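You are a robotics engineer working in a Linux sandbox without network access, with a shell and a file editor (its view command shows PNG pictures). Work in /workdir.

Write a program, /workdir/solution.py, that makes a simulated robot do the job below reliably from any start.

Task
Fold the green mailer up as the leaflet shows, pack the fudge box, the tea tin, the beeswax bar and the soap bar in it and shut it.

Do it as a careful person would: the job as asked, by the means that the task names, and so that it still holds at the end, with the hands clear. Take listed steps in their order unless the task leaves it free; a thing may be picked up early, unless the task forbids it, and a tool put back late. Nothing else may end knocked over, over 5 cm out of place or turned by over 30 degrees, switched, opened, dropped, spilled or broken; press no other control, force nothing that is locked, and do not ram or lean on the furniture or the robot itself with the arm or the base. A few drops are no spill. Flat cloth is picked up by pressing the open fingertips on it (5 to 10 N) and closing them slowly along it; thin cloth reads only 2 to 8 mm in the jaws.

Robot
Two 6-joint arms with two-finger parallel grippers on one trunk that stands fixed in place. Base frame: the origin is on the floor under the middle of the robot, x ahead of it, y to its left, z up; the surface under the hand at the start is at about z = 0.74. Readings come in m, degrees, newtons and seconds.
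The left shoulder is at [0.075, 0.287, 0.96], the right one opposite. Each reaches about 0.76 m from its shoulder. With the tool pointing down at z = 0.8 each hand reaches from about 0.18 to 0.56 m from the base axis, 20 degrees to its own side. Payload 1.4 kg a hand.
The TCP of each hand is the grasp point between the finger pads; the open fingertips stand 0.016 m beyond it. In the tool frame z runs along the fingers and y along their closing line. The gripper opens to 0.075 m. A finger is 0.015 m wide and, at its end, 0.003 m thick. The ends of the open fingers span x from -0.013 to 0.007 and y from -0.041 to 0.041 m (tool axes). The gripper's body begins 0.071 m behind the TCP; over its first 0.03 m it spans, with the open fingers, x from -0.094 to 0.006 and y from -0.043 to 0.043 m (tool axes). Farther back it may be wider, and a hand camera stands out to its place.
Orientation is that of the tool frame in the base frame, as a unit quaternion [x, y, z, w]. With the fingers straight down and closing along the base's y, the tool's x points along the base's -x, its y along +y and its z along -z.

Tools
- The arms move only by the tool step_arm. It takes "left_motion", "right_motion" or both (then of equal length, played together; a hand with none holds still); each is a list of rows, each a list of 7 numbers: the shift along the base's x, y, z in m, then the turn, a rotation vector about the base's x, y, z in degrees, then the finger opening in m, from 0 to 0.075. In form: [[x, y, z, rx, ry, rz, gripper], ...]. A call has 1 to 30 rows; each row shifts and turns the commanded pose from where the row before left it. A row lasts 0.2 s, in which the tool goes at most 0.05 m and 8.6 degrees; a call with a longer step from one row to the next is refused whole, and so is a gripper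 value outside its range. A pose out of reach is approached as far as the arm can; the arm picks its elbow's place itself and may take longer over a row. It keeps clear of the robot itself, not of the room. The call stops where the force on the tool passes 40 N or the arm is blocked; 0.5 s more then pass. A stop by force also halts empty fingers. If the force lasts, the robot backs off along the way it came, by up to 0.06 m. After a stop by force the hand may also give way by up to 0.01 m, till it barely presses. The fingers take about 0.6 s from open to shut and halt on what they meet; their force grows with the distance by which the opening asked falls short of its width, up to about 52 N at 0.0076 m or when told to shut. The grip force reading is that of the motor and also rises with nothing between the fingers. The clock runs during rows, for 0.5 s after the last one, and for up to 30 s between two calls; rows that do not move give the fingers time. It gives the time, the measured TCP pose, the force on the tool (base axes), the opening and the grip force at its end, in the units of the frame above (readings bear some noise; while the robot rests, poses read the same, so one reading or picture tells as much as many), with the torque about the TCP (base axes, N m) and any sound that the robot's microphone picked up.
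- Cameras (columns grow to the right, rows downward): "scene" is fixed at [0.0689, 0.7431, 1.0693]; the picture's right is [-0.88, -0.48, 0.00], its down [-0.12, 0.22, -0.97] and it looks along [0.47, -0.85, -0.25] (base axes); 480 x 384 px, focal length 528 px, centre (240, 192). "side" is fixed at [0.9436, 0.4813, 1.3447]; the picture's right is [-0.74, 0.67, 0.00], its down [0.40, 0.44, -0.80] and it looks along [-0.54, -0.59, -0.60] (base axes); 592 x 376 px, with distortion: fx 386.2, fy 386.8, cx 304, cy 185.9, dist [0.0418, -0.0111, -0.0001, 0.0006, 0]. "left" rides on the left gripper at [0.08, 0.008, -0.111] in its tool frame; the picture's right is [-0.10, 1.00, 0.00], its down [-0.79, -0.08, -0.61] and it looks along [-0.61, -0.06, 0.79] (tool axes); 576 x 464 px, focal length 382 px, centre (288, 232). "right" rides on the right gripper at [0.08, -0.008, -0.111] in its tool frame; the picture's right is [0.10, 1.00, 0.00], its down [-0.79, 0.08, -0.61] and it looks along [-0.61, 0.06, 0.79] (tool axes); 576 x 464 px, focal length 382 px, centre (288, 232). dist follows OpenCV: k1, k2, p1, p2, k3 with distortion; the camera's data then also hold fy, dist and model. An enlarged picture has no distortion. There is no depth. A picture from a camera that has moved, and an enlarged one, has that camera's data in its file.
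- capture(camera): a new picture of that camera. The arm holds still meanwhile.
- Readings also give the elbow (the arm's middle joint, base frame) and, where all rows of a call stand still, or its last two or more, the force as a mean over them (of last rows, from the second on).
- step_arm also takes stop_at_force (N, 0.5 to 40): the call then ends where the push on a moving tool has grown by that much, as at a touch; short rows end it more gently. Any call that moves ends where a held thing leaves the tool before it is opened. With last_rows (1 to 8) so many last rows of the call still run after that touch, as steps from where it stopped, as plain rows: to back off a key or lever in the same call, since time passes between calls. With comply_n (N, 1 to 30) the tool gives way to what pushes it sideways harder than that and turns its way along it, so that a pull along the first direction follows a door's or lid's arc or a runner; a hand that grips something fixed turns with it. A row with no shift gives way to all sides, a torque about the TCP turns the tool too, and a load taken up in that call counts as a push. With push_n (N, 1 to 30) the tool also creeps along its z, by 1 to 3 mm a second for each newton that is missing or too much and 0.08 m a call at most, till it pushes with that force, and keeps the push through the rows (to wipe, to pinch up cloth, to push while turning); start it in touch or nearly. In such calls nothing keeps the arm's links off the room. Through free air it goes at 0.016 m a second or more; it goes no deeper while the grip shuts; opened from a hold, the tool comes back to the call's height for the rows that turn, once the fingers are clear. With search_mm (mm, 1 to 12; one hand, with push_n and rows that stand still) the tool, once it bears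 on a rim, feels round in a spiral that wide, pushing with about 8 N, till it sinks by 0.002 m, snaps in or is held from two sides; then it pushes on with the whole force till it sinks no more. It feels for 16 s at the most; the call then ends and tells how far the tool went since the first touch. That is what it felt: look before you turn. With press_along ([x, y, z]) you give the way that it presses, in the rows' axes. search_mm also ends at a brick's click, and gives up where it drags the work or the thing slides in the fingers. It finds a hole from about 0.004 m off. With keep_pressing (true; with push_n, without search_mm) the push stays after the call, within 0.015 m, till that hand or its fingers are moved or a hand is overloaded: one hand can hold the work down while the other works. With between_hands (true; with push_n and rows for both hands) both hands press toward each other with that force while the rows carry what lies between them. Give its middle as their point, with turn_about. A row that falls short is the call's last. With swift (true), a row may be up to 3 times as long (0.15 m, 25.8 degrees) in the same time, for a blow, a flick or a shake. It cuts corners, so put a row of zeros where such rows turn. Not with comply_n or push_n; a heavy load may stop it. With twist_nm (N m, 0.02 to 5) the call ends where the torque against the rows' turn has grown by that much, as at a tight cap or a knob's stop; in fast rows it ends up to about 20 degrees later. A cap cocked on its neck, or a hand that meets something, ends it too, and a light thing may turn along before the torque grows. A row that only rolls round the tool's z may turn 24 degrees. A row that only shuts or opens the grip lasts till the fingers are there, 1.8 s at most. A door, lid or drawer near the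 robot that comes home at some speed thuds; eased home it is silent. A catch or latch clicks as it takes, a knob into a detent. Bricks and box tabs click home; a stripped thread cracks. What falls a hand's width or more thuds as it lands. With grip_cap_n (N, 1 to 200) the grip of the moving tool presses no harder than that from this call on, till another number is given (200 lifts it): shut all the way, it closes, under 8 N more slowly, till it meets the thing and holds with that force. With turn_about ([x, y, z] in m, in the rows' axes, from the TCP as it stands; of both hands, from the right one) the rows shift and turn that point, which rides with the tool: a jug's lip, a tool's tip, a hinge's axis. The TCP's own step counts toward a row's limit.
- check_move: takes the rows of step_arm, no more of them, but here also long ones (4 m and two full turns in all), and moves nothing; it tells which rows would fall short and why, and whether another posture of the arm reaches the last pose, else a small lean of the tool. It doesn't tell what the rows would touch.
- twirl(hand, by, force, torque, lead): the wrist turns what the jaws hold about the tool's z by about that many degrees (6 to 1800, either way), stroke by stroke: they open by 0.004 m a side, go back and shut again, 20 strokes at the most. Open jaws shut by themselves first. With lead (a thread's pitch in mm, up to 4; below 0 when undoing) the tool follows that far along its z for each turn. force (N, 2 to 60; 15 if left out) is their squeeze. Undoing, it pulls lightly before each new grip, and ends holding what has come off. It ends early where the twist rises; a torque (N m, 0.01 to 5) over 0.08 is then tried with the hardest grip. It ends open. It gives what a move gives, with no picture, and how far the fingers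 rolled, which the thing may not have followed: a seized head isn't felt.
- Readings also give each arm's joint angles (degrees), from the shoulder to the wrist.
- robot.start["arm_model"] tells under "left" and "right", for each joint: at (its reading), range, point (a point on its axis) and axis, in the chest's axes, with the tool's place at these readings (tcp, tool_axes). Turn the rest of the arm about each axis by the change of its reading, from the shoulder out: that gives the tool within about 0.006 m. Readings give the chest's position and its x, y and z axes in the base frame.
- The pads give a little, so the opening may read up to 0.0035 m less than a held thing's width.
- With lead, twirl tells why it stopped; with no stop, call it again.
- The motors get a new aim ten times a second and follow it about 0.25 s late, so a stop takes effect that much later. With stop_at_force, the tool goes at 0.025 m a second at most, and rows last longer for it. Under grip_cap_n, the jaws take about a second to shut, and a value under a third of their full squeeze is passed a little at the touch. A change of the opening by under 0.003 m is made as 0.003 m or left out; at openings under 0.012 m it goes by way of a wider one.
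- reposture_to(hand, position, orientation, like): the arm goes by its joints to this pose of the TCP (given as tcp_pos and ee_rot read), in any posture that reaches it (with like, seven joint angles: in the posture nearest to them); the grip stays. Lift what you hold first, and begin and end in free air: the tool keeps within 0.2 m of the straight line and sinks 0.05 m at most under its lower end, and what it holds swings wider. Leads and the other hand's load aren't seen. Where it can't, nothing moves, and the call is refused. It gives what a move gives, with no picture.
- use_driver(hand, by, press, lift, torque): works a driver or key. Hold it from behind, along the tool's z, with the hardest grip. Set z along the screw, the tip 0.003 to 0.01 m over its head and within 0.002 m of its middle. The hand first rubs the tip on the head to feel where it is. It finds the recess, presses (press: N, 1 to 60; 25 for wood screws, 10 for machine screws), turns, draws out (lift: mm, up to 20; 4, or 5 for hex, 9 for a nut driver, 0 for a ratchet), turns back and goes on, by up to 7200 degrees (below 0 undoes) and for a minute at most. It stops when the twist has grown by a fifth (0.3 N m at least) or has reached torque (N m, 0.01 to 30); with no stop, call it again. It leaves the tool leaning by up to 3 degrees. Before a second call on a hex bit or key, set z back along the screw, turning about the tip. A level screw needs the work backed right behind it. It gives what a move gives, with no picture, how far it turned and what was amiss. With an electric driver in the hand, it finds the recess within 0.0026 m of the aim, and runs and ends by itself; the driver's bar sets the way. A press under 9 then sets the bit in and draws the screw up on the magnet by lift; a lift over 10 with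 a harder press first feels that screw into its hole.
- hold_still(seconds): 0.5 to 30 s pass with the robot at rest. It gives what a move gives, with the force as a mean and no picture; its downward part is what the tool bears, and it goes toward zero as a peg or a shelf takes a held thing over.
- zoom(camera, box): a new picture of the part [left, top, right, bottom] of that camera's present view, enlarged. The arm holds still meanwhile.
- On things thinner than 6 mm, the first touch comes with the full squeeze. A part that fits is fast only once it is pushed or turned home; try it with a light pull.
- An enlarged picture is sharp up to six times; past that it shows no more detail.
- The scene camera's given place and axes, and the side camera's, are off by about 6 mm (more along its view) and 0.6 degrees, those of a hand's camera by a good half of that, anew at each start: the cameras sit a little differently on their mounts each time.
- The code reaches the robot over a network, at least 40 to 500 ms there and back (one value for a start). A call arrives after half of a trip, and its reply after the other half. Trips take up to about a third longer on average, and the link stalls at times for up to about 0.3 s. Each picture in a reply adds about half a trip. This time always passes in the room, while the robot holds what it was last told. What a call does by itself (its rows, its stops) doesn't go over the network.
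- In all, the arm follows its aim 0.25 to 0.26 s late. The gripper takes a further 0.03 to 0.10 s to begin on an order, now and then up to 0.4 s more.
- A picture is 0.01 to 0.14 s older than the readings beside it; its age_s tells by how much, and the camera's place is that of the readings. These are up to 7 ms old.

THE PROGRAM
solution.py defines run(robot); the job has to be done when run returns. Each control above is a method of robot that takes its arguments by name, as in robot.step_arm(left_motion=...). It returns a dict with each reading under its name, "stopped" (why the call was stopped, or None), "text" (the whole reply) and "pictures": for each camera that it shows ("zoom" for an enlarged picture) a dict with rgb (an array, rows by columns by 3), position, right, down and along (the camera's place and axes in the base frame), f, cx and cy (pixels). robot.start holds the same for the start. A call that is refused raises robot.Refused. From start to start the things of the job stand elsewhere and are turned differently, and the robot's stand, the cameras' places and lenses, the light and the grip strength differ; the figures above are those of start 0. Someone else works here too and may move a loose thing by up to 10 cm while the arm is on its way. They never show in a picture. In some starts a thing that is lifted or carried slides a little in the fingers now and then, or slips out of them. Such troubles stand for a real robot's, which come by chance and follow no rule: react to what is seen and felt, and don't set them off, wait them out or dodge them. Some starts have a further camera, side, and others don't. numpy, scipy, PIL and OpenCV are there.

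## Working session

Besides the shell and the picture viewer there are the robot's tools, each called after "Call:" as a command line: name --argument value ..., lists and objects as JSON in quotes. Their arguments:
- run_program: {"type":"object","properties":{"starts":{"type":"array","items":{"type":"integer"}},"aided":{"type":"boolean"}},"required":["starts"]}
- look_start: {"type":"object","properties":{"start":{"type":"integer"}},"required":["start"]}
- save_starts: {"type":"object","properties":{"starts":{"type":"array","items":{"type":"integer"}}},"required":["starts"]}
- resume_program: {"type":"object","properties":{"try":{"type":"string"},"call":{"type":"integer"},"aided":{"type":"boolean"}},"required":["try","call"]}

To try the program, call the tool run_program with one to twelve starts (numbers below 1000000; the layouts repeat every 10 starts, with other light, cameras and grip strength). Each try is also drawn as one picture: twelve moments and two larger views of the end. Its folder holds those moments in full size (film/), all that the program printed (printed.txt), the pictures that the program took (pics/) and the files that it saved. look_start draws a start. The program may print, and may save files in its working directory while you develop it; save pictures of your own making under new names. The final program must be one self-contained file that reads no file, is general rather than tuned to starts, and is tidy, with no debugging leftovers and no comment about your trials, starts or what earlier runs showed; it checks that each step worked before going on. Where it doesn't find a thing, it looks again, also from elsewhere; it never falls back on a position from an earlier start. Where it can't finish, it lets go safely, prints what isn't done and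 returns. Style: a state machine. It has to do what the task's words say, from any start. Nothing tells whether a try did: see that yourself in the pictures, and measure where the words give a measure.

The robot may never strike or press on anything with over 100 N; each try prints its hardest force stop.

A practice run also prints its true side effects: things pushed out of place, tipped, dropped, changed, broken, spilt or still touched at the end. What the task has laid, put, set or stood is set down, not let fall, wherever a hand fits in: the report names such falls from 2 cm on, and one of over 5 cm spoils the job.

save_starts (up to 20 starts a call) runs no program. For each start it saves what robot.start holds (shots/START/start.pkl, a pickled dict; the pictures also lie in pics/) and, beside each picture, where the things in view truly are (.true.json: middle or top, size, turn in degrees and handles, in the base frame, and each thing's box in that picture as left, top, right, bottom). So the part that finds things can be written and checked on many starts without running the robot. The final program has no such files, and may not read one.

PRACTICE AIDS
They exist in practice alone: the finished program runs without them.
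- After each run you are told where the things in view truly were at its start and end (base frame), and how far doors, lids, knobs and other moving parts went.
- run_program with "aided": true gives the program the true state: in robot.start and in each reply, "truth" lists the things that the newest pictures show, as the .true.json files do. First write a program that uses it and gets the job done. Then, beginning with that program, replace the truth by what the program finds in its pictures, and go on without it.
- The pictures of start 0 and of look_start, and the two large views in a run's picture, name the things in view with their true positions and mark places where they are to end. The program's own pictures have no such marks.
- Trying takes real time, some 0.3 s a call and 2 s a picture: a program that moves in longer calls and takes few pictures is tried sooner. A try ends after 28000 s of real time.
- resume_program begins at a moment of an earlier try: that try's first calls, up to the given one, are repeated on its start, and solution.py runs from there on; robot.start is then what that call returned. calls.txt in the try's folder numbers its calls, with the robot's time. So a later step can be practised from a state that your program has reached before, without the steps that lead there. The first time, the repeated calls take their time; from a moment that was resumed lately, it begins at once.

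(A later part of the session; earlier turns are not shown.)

```bash
cd /workdir/dev; cat f_calib.py g_place.py h_fold.py
```

```text
# ---------------------------------------------------------------- learning the arms' errors

class Survey:
    """Views of the flat blank, from which the errors of the arms and the fixed cameras are found."""
    SCATTER = np.r_[[0.0004] * 3, [0.0015] * 3]
    FIXED_SPREAD = np.r_[[0.007] * 3, np.radians([0.6] * 3)]

    def __init__(self, rig):
        self.rig, self.places, self.sights = rig, [], []
        self.tips = {name: [] for name in SIDE}

    def begin(self, mailer):
        """The blank lies in a new place from here on."""
        self.places.append(mailer.frame)

    def add(self, name, view, scales=COARSE):
        """Find a view's camera from the blank in it; tells whether that worked."""
        if name in SIDE:
            arm = self.rig.arms[name]
            tips = find_fingertips(view, view.project(arm.tip @ fingertip_marks(view.gap)))
            if tips is not None:
                self.tips[name].append((view.gap, (tips - view.centre) / view.f))
        view.spread = np.repeat([0.02, 0.06], 3)
        _, (share,), information = fit([view], Mailer(self.places[-1]), scales=scales)
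        if share < (0.5 if name in SIDE else 0.25):
            return False
        covariance = np.linalg.inv(information[-6:, -6:] + np.eye(6)) + np.diag(self.SCATTER ** 2)
        root = np.linalg.cholesky(np.linalg.inv(covariance)).T
        posture = (view.q, view.lag, self.rig.arms[name].gravity(view.q)) if name in SIDE else None
        self.sights.append((name, len(self.places) - 1, self.places[-1].inverse() @ view.frame, root, posture))
        return True

    def count(self, name):
        return sum(sight[0] == name for sight in self.sights)

    def misses(self, name, error, places):
        """How far one camera's sights are from what the error terms predict, in spreads."""
        arm, rows = self.rig.arms.get(name), []
        if arm:
            mount = arm.true_mount(error)
            rows.append(error / ERROR_SPREAD)
            if self.tips[name]:
                gap, seen = (np.median(values, 0) for values in zip(*self.tips[name]))
                local = mount.inverse() @ fingertip_marks(gap)
                rows.append((local[:, :2] / local[:, 2:] - seen).ravel() / 0.0015)
        else:
            frame = camera_frame(self.rig.fixed[name]).nudged(error)
            rows.append(error / self.FIXED_SPREAD)
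        for camera, place, relative, root, posture in self.sights:
            if camera == name:
                if arm:
                    frame = arm.true_tip(posture[0], posture[1], error, posture[2]) @ mount
                miss = root @ frame.minus(places[place] @ relative)
                rows.append(miss / (1 + miss @ miss / 40) ** 0.25)
        return np.concatenate(rows)

    def solve(self):
        """Find all errors and the blank's places together; returns the blank's last place."""
        rig = self.rig
        for _ in range(4):
            errors = {name: arm.error for name, arm in rig.arms.items()} | rig.corrections
            shared = 3 * len(self.places)
            size = shared + sum(map(len, errors.values()))
            normal, pull, at = np.diag([1 / 0.1 ** 2] * shared + [0.0] * (size - shared)), np.zeros(size), shared
            spans = {}
            for name, error in errors.items():
                def misses(step, name=name, error=error):
                    return self.misses(name, error + step[shared:], self.moved(step[:shared]))
                now = misses(np.zeros(shared + len(error)))
                slopes = np.array([misses(step) - now for step in np.eye(shared + len(error)) * 1e-6]) / 1e-6
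                spans[name] = np.r_[at:at + len(error)]
                columns, at = np.r_[:shared, spans[name]], at + len(error)
                normal[np.ix_(columns, columns)] += slopes @ slopes.T
                pull[columns] -= slopes @ now
            step = np.linalg.solve(normal, pull)
            self.places = self.moved(step[:shared])
            for name, error in errors.items():
                error += step[spans[name]]
            if np.abs(step).max() < 3e-4:
                break
        return Mailer(self.places[-1])

    def moved(self, steps):
        return [place.nudged(vec(x, y, 0, 0, 0, a)) for place, (x, y, a) in zip(self.places, steps.reshape(-1, 3))]


# ---------------------------------------------------------------- shoving the blank into place
# Points of the table's plane are complex numbers here, and so are turns.

CENTROID, GYRATION = 0.0666j, 0.18
# Places on the blank's right half where a finger can push (mm), and the way each edge faces (degrees).
PUSH_SPOTS = [(35, -129.5, -90), (85, -129.5, -90), (135, -125, -87), (166.5, -98, 0), (210, -62.5, -87), (238.5, 0, 0),
              (210, 62.5, 87), (166.5, 98, 0), (143, 174, -29), (150.3, 210, 0), (130, 241.2, 70.5), (92, 283, 0),
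              (15, 315.8, 90), (55, 315.8, 90)]


def flat(point):
    return point[..., 0] + 1j * point[..., 1]


def upright(point, height):
    return vec(point.real, point.imag, height)


class Shover:
    """Plans pushes on the flat blank's edges. Each push turns the blank about a fixed centre."""

    def __init__(self, rig):
        self.rig = rig
        rows = []
        for x, y, facing in PUSH_SPOTS + [(-x, y, 180 - facing) for x, y, facing in PUSH_SPOTS]:
            spot, inward = (x + 1j * y) * MM, -np.exp(1j * np.radians(facing))
            for slant in (-12, 0, 12):
                force = inward * np.exp(1j * np.radians(slant))
                rate = ((spot - CENTROID).conjugate() * force).imag / GYRATION ** 2 + 1e-6
                pivot = CENTROID + 1j * force / rate
                for length in (0.014, 0.02, 0.03, 0.045, 0.07, 0.1, 0.14):
                    rows.append((spot, inward, pivot, np.sign(rate) * length / abs(spot - pivot)))
        self.spot, self.inward, self.pivot, angle = np.array(rows).T
        self.angle = angle.real
        self.hull = flat(cv2.convexHull(np.float32(PATTERN.edge))[:, 0])

    def after(self, place, facing, share, pushes=slice(None)):
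        """Where the blank lies, and how it is turned, after a share of the pushes."""
        spin = np.exp(1j * self.angle[pushes] * share)
        return place + facing * self.pivot[pushes] * (1 - spin), facing * spin

    def plan(self, frame, target, obstacles):
        """The first of the few pushes that bring the blank nearest to the target."""
        place, facing = np.array([flat(frame.origin)]), np.array([flat(frame.axes[:, 0])])
        extent = (place + facing * self.hull).real
        near, far = min(extent.min() - 0.003, 0.16), max(extent.max() + 0.003, target.origin[0] + 0.335)
        shoulders = np.array([flat(arm.points[0]) for arm in self.rig.arms.values()])
        first, best = None, (np.inf, None)
        for depth in range(5):
            allowed = np.abs(self.angle) < 0.7
            for share in (0, 0.5, 1):
                places, facings = self.after(place[:, None], facing[:, None], share)
                finger = places + facings * self.spot
                reach = np.abs(finger[..., None] - shoulders).min(-1)
                extent = (places[..., None] + facings[..., None] * self.hull).real
                allowed = allowed & (finger.real > target.origin[0] - 0.04) & (reach < 0.53) & (extent.min(-1) > near)
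                allowed &= (extent.max(-1) < far) & (places.real > min(target.origin[0] - 0.02, frame.origin[0] - 0.003))
            cost = (np.abs(places - flat(target.origin)) + 0.25 * np.abs(np.angle(facings / flat(target.axes[:, 0]))))
            for obstacle in obstacles:
                local = (obstacle - places) / facings
                cost += 0.1 * np.clip(1 - PATTERN.distance(np.stack([local.real, local.imag], -1)) / 0.06, 0, 1)
            cost = np.where(allowed, cost, np.inf).ravel()
            order = np.argsort(cost)[:min(3000, allowed.sum())]
            cells = np.c_[places.real.ravel()[order] / 0.012, places.imag.ravel()[order] / 0.012, np.angle(facings.ravel()[order]) / 0.08]
            order = order[np.sort(np.unique(cells.round(), axis=0, return_index=True)[1])[:60]]
            if not len(order):
                break
            first = order if first is None else first[order // len(self.angle)]
            place, facing = places.ravel()[order], facings.ravel()[order]
            best = min(best, (cost[order[0]] + 0.008 * depth, first[0]))
        if best[1] is None:
            raise Trouble("no edge of the blank can be reached")
        return best[1]

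    def shove(self, frame, push):
        """Carry out a push; returns the arm and where the blank should now lie."""
        rig, poses = self.rig, [self.after(flat(frame.origin), flat(frame.axes[:, 0]), share, push) for share in np.linspace(0, 1, 5)]
        place, facing = poses[2]
        middle = upright(place + facing * self.spot[push], TABLE)
        arm = min(rig.arms.values(), key=lambda arm: np.linalg.norm(arm.points[0] - middle))
        along = 1j * self.inward[push]
        along *= np.sign((facing * along / flat(middle - arm.points[0])).real)

        def finger(pose, back, height):
            point = upright(pose[0] + pose[1] * (self.spot[push] - back * self.inward[push]), TABLE + height)
            return arm.outreach(Frame(point, aim(np.angle(pose[1] * along, deg=True))))

        rig.move({arm: [Stop(finger(poses[0], 0.014, 0.08), SHUT), Stop(finger(poses[0], 0.014, 0.012))]}, 0.2)
        rig.settle(arm, within=0.002)
        rig.move({arm: [Stop(finger(poses[0], 0.014, 0), force=-2 * Z)]
                  + [Stop(finger(pose, -0.001, 0), force=-2 * Z) for pose in poses]
                  + [Stop(finger(poses[-1], -0.001, 0), force=-2 * Z), Stop(finger(poses[-1], 0.012, 0.01))]}, 0.06, rest=0)
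        rig.move({arm: Stop(finger(poses[-1], 0.012, 0.08))}, 0.2, rest=0)
        return arm, Frame(upright(poses[-1][0], TABLE), turn(Z, np.angle(poses[-1][1], deg=True)))


# ---------------------------------------------------------------- folding
# Poses are given in mm and degrees for the right hand, and are mirrored for the left one.

WORKPLACE = Frame((0.38, 0, TABLE), turn(Z, -90))


def posed(mailer, arm, x, y, z, heading, lean, bank):
    """A fingertip frame in the mailer's frame; heading 0 is toward the lid."""
    s = -arm.side
    return mailer.frame @ Frame(vec(s * x, y, z) * MM, aim(90 + s * heading, lean, s * bank))


def by_finger(frame, side, gap):
    """The frame that puts the finger on tool side `side` where `frame` is."""
    return frame @ Frame((0, -side * gap / 2, 0))


def pinching(mailer, arm, angle, along, out, lean, grip, moment=0.0, down=0.0):
    """A pinch on the front wall, which stands at `angle`; it turns the wall with `moment` and presses its crease down."""
    flap = mailer.flap("front", angle)
    frame = flap @ Frame((-arm.side * along * MM, out * MM, 0), turn(X, -90) @ aim(90 - 90 * arm.side, lean))
    axis = np.cross(*flap.axes.T[1:])
    lever = flap.origin - frame.origin
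    return Stop(frame, grip, -down * Z, moment * axis + np.cross(lever - axis * (lever @ axis), -down * Z))


def raised(stop, height):
    return Stop(stop.frame.shifted(height * Z), stop.grip)


def withdrawn(stop, length):
    return Stop(stop.frame @ Frame((0, 0, -length)), stop.grip)


def loaded(frame, grip, force, moments):
    """A stop that exerts `force`, and the least torque with which each of the flaps' creases gets its moment."""
    axes = np.array([np.cross(*flap.axes.T[1:]) for flap, _ in moments])
    missing = [moment - axis @ np.cross(frame.origin - flap.origin, force) for axis, (flap, moment) in zip(axes, moments)]
    return Stop(frame, grip, force, np.linalg.lstsq(axes, missing, rcond=None)[0])


# How an ear is pinched to overfold its wall: the place on it, the tool's slant, the ear's angle by the wall's.
EAR_GRIPS = {"front": ((37, 25), 39, ([52, 75, 95, 120, 145, 162], [30, 10, -2, -13, -26, -42])),
             "back": ((38, 41), 31, ([25, 50, 70, 92, 120, 152], [66, 60, 30, -8, -14, -17]))}


# The hand's heading, lean and bank while it pushes an ear, by the ear's angle.
EAR_PUSHES = {"front": ([-8, 70, 145], [(-72, 0, 30), (-69, -21, 23), (-63, -32, 20)]),
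              "back": ([25, 85, 145], [(-4, -12, 52), (-11, 22, 54), (-10, 41, 35)])}


# The way of the finger that rolls an inner wall: the roll, its reach along the wall, the hand's bank, its offset, its force.
ROLL = [(62, 38, 42, 3, 1.7), (85, 38, 30, 2, 2), (105, 38, 20, 2, 2.3), (122, 38, 12, 1, 2.5), (138, 46, 8, 1, 2.7),
        (152, 54, 5, 0, 2.5), (162, 56, 3, 0, 1.5)]


def ear_pinch(mailer, arm, wall, grip, moment=0.0, down=0.0, bend=None):
    (up, out), slant, bends = EAR_GRIPS[wall]
    name, side = f"{arm.name} {wall} ear", mailer.flap(wall)
    angle = np.degrees(np.arctan2(side.axes[2, 1], side.axes[2, 2]))
    bend = np.interp(angle, *bends) if bend is None else bend
    ear = mailer.flap(name, bend)
    frame = ear @ Frame((up * MM, out * MM, 0), turn(X, -90) @ turn(Y, slant) @ aim(0))
    inward = -unit(mailer.flap(wall, 0).axes[:, 1] * (X + Y))
    push = min(down * np.interp(angle, [110, 135], [0.2, 0]), moment / (up * MM)) * inward - down * Z
    stop = loaded(frame, grip, push, [(side, moment), (ear, np.sign(bend) * resistance("ear", abs(bend)) * (down > 0))])
    stop.mailer = mailer.bent({name: bend})
    return stop


class Folder:
    """The hands' work on the mailer, and what is known of its state."""

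    def __init__(self, rig, mailer):
        self.rig, self.mailer = rig, mailer

    def lookout(self, arm):
        return Stop(Frame((0.33, arm.side * 0.27, 0.975), aim(-arm.side * 70, 14)), OPEN)

    def observe(self, doubts=(), cameras=SIDE, rocking=False):
        rig = self.rig
        views = [rig.look(rig.arms[name]) if name in SIDE else rig.watch(name, self.mailer.corners()) for name in cameras]
        self.mailer, share = refit(views, self.mailer, doubts, rocking)
        return share

    def survey(self, doubts=(), rocking=False):
        self.rig.travel({arm: self.lookout(arm) for arm in self.rig.arms.values()}, rest=3)
        return self.observe(doubts, rocking=rocking)

    def hold(self, arm, x, y, heading, lean, bank, force=20, over=0.07):
        """Press the mailer on the table with the shut fingertips."""
        frame = posed(self.mailer.rocked(0), arm, x, y, 3, heading, lean, bank) @ Frame((-0.006 * np.sign(lean), 0, 0))
        spot = Stop(frame, SHUT)
        self.rig.travel({arm: raised(spot, over)})
        self.rig.move({arm: raised(spot, 0.01)}, 0.15)
        self.rig.settle(arm, within=0.003)
        self.rig.move({arm: [Stop(frame, SHUT, -3 * Z), Stop(frame, SHUT, -force * Z)]}, 0.08)

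    def let_go(self, arm, height=0.07):
        spot = Stop(arm.goal)
        self.rig.move({arm: [spot, raised(spot, 0.01), raised(spot, height)]}, 0.15, rest=0)

    def lift_front(self):
        """Hold the back wall and swing the floor up by the front edge: that leaves the edge and the lid in the air."""
< truncated lines 289-314 >
...ip, moment=0.0, down=0.0):
            return pinching(mailer, arm, angle, 65, out, 33, grip, moment, down)

        def lifted(tilt, angle=45, most=0):
            state, moment = mailer.rocked(tilt), resistance("front", angle, 62)
            force = state.frame.axes @ vec(0, 3 * (not most), (resistance("back", tilt, most) - moment) / (2 * BACK_Y))
            return loaded(pinching(state, arm, angle, 65, 30, 33, SHUT).frame, SHUT, force, [(state.flap("front"), moment)])

        def beside(height):
            axes = pinch(70, 0, OPEN).frame.axes
            return Stop(by_finger(Frame(mailer.frame @ vec(0.065, FRONT_Y - WALL - 0.011, height), axes), 1, OPEN), OPEN)

        rig.move({arm: beside(0.06)}, 0.15, rest=2)
        self.observe((), ("right", "scene"), rocking=True)
        mailer = self.mailer.rocked(0)
        rig.move({arm: [beside(0.04), beside(0.012)]}, 0.1)
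        rig.settle(arm, within=0.002)
        rig.move({arm: [pinch(62, 30, 0.06), pinch(62, 30, 0.025)]}, 0.08)
        rig.move({arm: pinch(62, 30, SHUT, 0.35, 5)}, 0.08, rest=3)
        rig.move({arm: [lifted(20, 55), lifted(35, 48), lifted(48), lifted(lift)]}, 0.1, rest=2)
        rig.move({arm: [lifted(45, most=lift), lifted(springback(lift), most=lift)]}, 0.1)
        self.let_go(rig.left)
        rig.move({rig.left: self.lookout(rig.left)}, 0.25)
        rig.move({arm: [lifted(12, 52, lift), pinch(62, 30, SHUT, 0.35, 5)]}, 0.1)
        rig.move({arm: [pinch(angle, 30, SHUT, min(0.8, angle / 120), min(16, angle / 6)) for angle in np.linspace(70, most, 6)]}, 0.1, rest=2)
        rest = most - 46
        rig.move({arm: [pinch(rest + 25, 30, SHUT, 0.45, 12), pinch(rest + 10, 30, SHUT, 0.2, 7), pinch(rest, 30, SHUT, 0, 2)]}, 0.1)
        rig.move({arm: pinch(rest, 30, 0.04)}, 0.1, rest=3)
        rig.move({arm: [pinch(rest, 90, 0.04), raised(pinch(rest, 90, 0.04), 0.06)]}, 0.15, rest=0)
        self.mailer = mailer.bent({"front": rest, "back": springback(lift) - 7})

    def take_front_ears(self):
        rig, mailer, spots = self.rig, self.mailer, {}
        for arm in rig.arms.values():
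            frame, ear = ear_pinch(mailer, arm, "front", OPEN).frame, mailer.flap(arm.name + " front ear")
            spots[arm] = Stop(frame.shifted(ear.axes[:, 2] * (ear.axes[:, 2] @ (ear.origin - frame.origin))), 0.05)
        rig.travel({arm: raised(withdrawn(spot, 0.05), 0.03) for arm, spot in spots.items()})
        rig.move({arm: withdrawn(spot, 0.045) for arm, spot in spots.items()}, 0.2, rest=2)
        rig.settle(*spots, within=0.003)
        rig.move(spots, 0.08)
        rig.move({arm: ear_pinch(mailer, arm, "front", SHUT) for arm in spots}, 0.05, rest=4)

    def take_back_ears(self):
        """Squeeze the two ears by their edges so that they bend up, then pinch them."""
        rig, mailer, arms = self.rig, self.mailer, self.rig.arms.values()
        bias = {arm: np.zeros(3) for arm in arms}

        def scoop(arm, bend, off=0.0, force=0.0, gap=0.06, down=0.0):
            name, pinch = arm.name + " back ear", ear_pinch(mailer, arm, "back", gap)
            inward, axes = pinch.mailer.flap(name).axes[:, 2], pinch.frame.axes
            low, edge = (mailer.flap(name, angle) @ vec(0.04, 0.061 + off, -CARD / 2) for angle in (0, bend))
            depth = min((low[2] - TABLE - 0.002) / -axes[2, 2], 0.02)
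            stop = Stop(Frame(edge + gap / 2 * inward + depth * axes[:, 2] + bias[arm], axes), gap,
                        -force * mailer.flap(name, 0).axes[:, 1] - down * Z)
            stop.mailer = mailer.bent({name: bend})
            return stop

        rig.travel({arm: Stop(scoop(arm, 0, 0.02).frame.shifted(vec(-0.04, 0, 0.05)), 0.06) for arm in arms})
        rig.move({arm: raised(scoop(arm, 0, 0.012), 0.012) for arm in arms}, 0.1, rest=2)
        rig.settle(*arms, within=0.002)
        rig.move({arm: [scoop(arm, 0, 0.01), scoop(arm, 0, 0.01, down=3)] for arm in arms}, 0.04, rest=2)
        bias = {arm: (arm.tip.origin - arm.goal.origin) * Z for arm in arms}
        rig.move({arm: [scoop(arm, 0, 0.01, down=1), scoop(arm, 0, 0, 1, down=1), scoop(arm, 0, 0, 3, down=1)] for arm in arms}, 0.05)
        rig.move({arm: [scoop(arm, bend, 0, 3) for bend in (10, 20, 30)] for arm in arms}, 0.08)
        rig.move({arm: [scoop(arm, bend, 0, 2.5) for bend in (38, 46, 54)] for arm in arms}, 0.06)
        rig.move({arm: scoop(arm, 62, 0, 2, 0.014) for arm in arms}, 0.03)
        rig.move({arm: ear_pinch(mailer, arm, "back", 0.014, down=1) for arm in arms}, 0.04, rest=2)
        rig.move({arm: ear_pinch(mailer, arm, "back", SHUT) for arm in arms}, 0.05, rest=3)

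    def overfold(self, wall, start, most=156):
        """With both ears pinched: fold a wall nearly flat, so that it springs back to upright."""
        rig, mailer, arms = self.rig, self.mailer.rocked(0), self.rig.arms.values()
        before, rest = mailer.angles[wall] / 0.565 + 8, 88 if wall == "front" else 94
        downs = [2, 5, 10, 14, 15] if wall == "front" else [1, 2, 3, 8, 14]
        placed = Mailer(WORKPLACE, mailer.angles)

        def pinch(arm, angle, before, rock=0, firm=1.0):
            down = 0 if rock else np.interp(angle, [23, 60, 90, 120, 162], downs) * firm
            stop = ear_pinch(mailer.rocked(rock).bent({wall: angle}), arm, wall, SHUT, resistance(wall, angle, before) / 2, down)
            if wall == "back" and before < 150:
                stop.frame = stop.frame.shifted(np.interp(angle, [60, 80, 105, 125], [0, 0.012, 0.012, 0]) * Z)
            return stop

        for way in (*start, [(0, 105), (0, 120)], [(0, 135), (0, 145)], [(0, most)]):
            rig.move({arm: [pinch(arm, angle, before, rock) for rock, angle in way] for arm in arms}, 0.1, rest=2)
            mailer = placed if way is start[0] and wall == "back" else mailer
        rig.move({arm: [pinch(arm, angle, 164) for angle in (148, 135, 120, 105)] + [pinch(arm, rest, 164, firm=0.3)] for arm in arms}, 0.1, rest=2)
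        mailer = placed
        rig.move({arm: pinch(arm, rest, 164, firm=0.05) for arm in arms}, 0.05, rest=2)
        self.mailer = mailer.bent({wall: 88})
        if wall == "back":
            rig.move({arm: [ear_pinch(mailer.bent({wall: 78}), arm, wall, SHUT, bend=bend) for bend in (10, 35, 60, 30)] for arm in arms}, 0.12)
            self.mailer = mailer.bent({wall: 84, "left back ear": 28, "right back ear": 28})
        self.drop_ears()

    def drop_ears(self):
        spots = {arm: Stop(arm.goal, 0.03) for arm in self.rig.arms.values()}
        self.rig.move(spots, 0.05, rest=3)
        self.rig.move({arm: [withdrawn(spot, 0.045), raised(withdrawn(spot, 0.05), 0.04)] for arm, spot in spots.items()}, 0.1, rest=0)

    def raise_front(self):
        self.take_front_ears()
        self.overfold("front", [[(max(-self.mailer.tilt, 0) / 2, 75), (0, 82), (0, 92)]])

    def raise_back(self):
        self.take_back_ears()
        self.overfold("back", [[(0, 35), (0, 50)], [(0, 60), (0, 70)], [(0, 81), (0, 92)]])

    def fold_ear(self, arm, wall, most=145):
        """Push an ear round with the shut fingertips, so far that it stays turned in."""
        rig, mailer, name = self.rig, self.mailer.rocked(0), f"{arm.name} {wall} ear"
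        angles, attitudes = EAR_PUSHES[wall]

        def push(angle, off=0.0, before=0):
            flap, attitude = mailer.flap(name, angle), [np.interp(angle, angles, v) for v in zip(*attitudes)]
            frame = Frame(flap @ vec(0.026, 0.047, -0.006 - off), posed(mailer, arm, 0, 0, 0, *attitude).axes)
            stop = Stop(frame, SHUT, (off == 0) * 0.4 * resistance("ear", angle, before) / 0.047 * flap.axes[:, 2])
            stop.mailer = mailer.bent({name: angle})
            return stop

        now, rest = mailer.angles[name], springback(most)
        rig.travel({arm: raised(withdrawn(push(now, 0.015), 0.06), 0.03)})
        rig.move({arm: withdrawn(push(now, 0.012), 0.04)}, 0.15, rest=2)
        rig.settle(arm, within=0.003)
        rig.move({arm: push(now, 0.008)}, 0.08)
        for part in np.linspace(now, most, 9).reshape(3, 3):
            rig.move({arm: [push(angle, before=now / 0.565 + 8) for angle in part]}, 0.1)
        rig.move({arm: [push(angle, before=most) for angle in np.linspace(most, rest, 5)] + [push(rest - 5, 0.01)]}, 0.1)
        rig.move({arm: raised(withdrawn(push(rest - 5, 0.012), 0.06), 0.05)}, 0.15, rest=0)
        self.mailer = mailer.bent({name: rest})

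    def fold_ears(self, arm):
        other = self.rig.other(arm)
        self.hold(other, 38, 8, 90, 25, -10, 18, 0.1)
        for wall in ("back", "front"):
            self.fold_ear(arm, wall)
        self.rig.travel({arm: self.lookout(arm)})
        self.let_go(other, 0.1)

    def curled(self, arm, outer, roll):
        """The mailer with an outer wall at an angle, and its inner wall rolled over it by another."""
        top = np.interp(roll, [0, 20, 110, 180], [0, 10, 100, 90])
        return self.mailer.rocked(0).bent({arm.name + " outer": outer, arm.name + " top": top, arm.name + " inner": roll - top})

    def rolling(self, arm, outer, roll, reach=45, bank=45.0, off=0.0, force=0.0, tilt=0.0, along=-8, clear=5):
        """One fingertip `reach` along a side flap's inner wall, on its outer face; the other stays `clear` of the outer wall."""
        mailer = self.curled(arm, outer, roll).rocked(tilt)
        flap, axes = mailer.flap(arm.name + " inner"), mailer.flap(arm.name + " outer", 0).axes @ turn(X, -bank)
        tip, push = flap @ vec(along * MM, reach * MM, -CARD / 2 - off * MM), force * flap.axes[:, 2]
        gap = max(SIDE_X + CARD / 2 + clear * MM - abs((mailer.frame.inverse() @ tip)[0]), 0) / np.cos(np.radians(bank))
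        frame = Frame(tip + gap / 2 * axes[:, 1], axes @ aim(0, 24))
        stop = Stop(frame, gap, push, np.cross(tip - frame.origin, push))
        stop.mailer = mailer
        return stop

    def front_pinch(self, arm, grip, angle=85, tilt=0.0, down=0.0):
        stop = pinching(self.mailer.rocked(tilt), arm, angle, 55, 38, 25, grip, 0.012 * down * (angle > 88), down)
        stop.mailer = self.mailer.rocked(tilt).bent({"front": angle})
        return stop

    def raise_side(self, arm, tilt=25):
        """Tilt the mailer by its front wall with the other hand, put a finger under the side flap and swing that up."""
        rig, other = self.rig, self.rig.other(arm)

        def under(reach, off, outer=0, tilt=tilt, along=-25):
            return self.rolling(arm, outer, outer, reach, off=off, tilt=tilt, along=along)

        def held(angle=85, tilt=0.0, down=0.0):
            return self.front_pinch(other, SHUT, angle, tilt, down)

        ready = self.front_pinch(other, 0.04, self.mailer.angles["front"])
        rig.travel({other: raised(withdrawn(ready, 0.045), 0.03), arm: raised(under(95, 0), 0.06)})
        rig.move({other: withdrawn(ready, 0.04), arm: under(90, 8)}, 0.15, rest=2)
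        rig.settle(other, arm, within=0.003)
        rig.move({other: ready}, 0.1)
        rig.move({other: Stop(ready.frame, SHUT)}, rest=4)
        rig.move({other: [held(86, tilt / 2), held(87, tilt)]}, 0.08, rest=2)
        rig.move({arm: [under(75, 28), under(40, 28)]}, 0.08)
        rig.move({other: [held(86, tilt / 2), held(), held(down=10)],
                  arm: [under(39, 22, 6, tilt / 2, -20), under(37, 15, 12, 0, -15), under(37, 12, 14, 0, -15)]}, 0.06, rest=2)
        rig.move({arm: [self.rolling(arm, outer, 16, 35, off=4, force=1.2) for outer in (30, 45)]}, 0.08)
        rig.move({other: [held(88, down=11), held(91, down=12)],
                  arm: [self.rolling(arm, outer, 16, 38, off=4, force=1.2) for outer in (60, 75)]}, 0.08)
        rig.move({arm: self.rolling(arm, 87, 18, 38, off=3, force=1.2)}, 0.08)
        self.mailer = self.mailer.bent({"front": 89})

    def lower_side(self, arm):
        """Let a side flap sink back; it stays off the table."""
        rig = self.rig
        rig.move({arm: [self.rolling(arm, 65, 10, 44, off=4), self.rolling(arm, 45, 5, 44, off=6), self.rolling(arm, 30, 0, 50, off=12),
                        self.rolling(arm, 30, 0, 85, off=15)]}, 0.1, rest=0)
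        self.mailer = self.curled(arm, 38, 5)

    def back_pinch(self, arm, grip, wall=92, ear=90, down=0.0, clear=False):
        mailer = self.mailer.rocked(0).bent({"back": wall, arm.name + " back ear": ear})
        frame = mailer.flap(arm.name + " back ear") @ Frame((0.039, 0.046, 0), turn(X, -90) @ turn(Y, 52) @ aim(0))
        stop = loaded(frame, grip, -down * Z, [(mailer.flap("back"), 0.03)]) if clear else Stop(frame, grip, -down * Z)
        stop.mailer = mailer
        return stop

    def hold_back_wall(self, arm):
        """Pull the back wall upright by an ear, and press that ear on the floor."""
        rig, wall, ear = self.rig, self.mailer.angles["back"], self.mailer.angles[arm.name + " back ear"]
        ready = self.back_pinch(arm, 0.04, wall, ear)
        rig.travel({arm: raised(withdrawn(ready, 0.05), 0.02)})
        rig.move({arm: withdrawn(ready, 0.04)}, 0.15, rest=2)
        rig.settle(arm, within=0.003)
        rig.move({arm: ready}, 0.1)
        rig.move({arm: Stop(ready.frame, SHUT)}, rest=4)
        rig.move({arm: [self.back_pinch(arm, SHUT, (wall + 90) / 2, (ear + 90) / 2, 1), self.back_pinch(arm, SHUT, down=2),
                        self.back_pinch(arm, SHUT, down=12)]}, 0.08, rest=2)
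        self.mailer = self.mailer.bent({"back": 88, arm.name + " back ear": 90})

    def begin_roll(self, arm):
        """Swing the outer wall up against the ears and start the inner wall over it."""
        self.rig.move({arm: [self.rolling(arm, outer, roll, 38, 45, 3, force) for outer, roll, force in
                             ((50, 10, 0.7), (70, 16, 1), (88, 22, 1.2), (90, 42, 1.4))]}, 0.08)

    def end_roll(self, arm):
        """Roll the inner wall down, squeeze the double wall at its foot, and stroke the tabs into their slots."""
        rig = self.rig
        rig.move({arm: [self.rolling(arm, 90, *pose) for pose in ROLL]}, 0.08)
        foot, clicks = self.rolling(arm, 90, 176, 56, 0).frame, rig.clicks
        for _ in range(3):
            rig.move({arm: Stop(foot, SHUT)}, rest=4, grip_cap_n=200)
            rig.move({arm: Stop(foot, SHUT)}, rest=2, grip_cap_n=10)
            rig.move({arm: [Stop(foot.shifted(-0.002 * Z), SHUT, -18 * Z)] * 3 + [Stop(foot, SHUT)]})
            if rig.clicks >= clicks + 2:
                break
        rig.move({arm: Stop(foot, 0.03)}, rest=2, grip_cap_n=200)
        rig.move({arm: withdrawn(Stop(foot, 0.03), 0.075)}, 0.12, rest=0)
        self.mailer = self.curled(arm, 90, 180).bent({f"{arm.name} {wall} ear": 90 for wall in ("front", "back")})
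        return rig.clicks >= clicks + 2

    def release(self, arm):
        """Unload a pinch, open it and draw the hand out."""
        spot = arm.goal
        self.rig.move({arm: Stop(spot, SHUT)}, rest=2)
        self.rig.move({arm: Stop(spot, 0.03)}, rest=3)
        self.rig.move({arm: raised(withdrawn(Stop(spot, 0.03), 0.045), 0.025)}, 0.15, rest=0)
```

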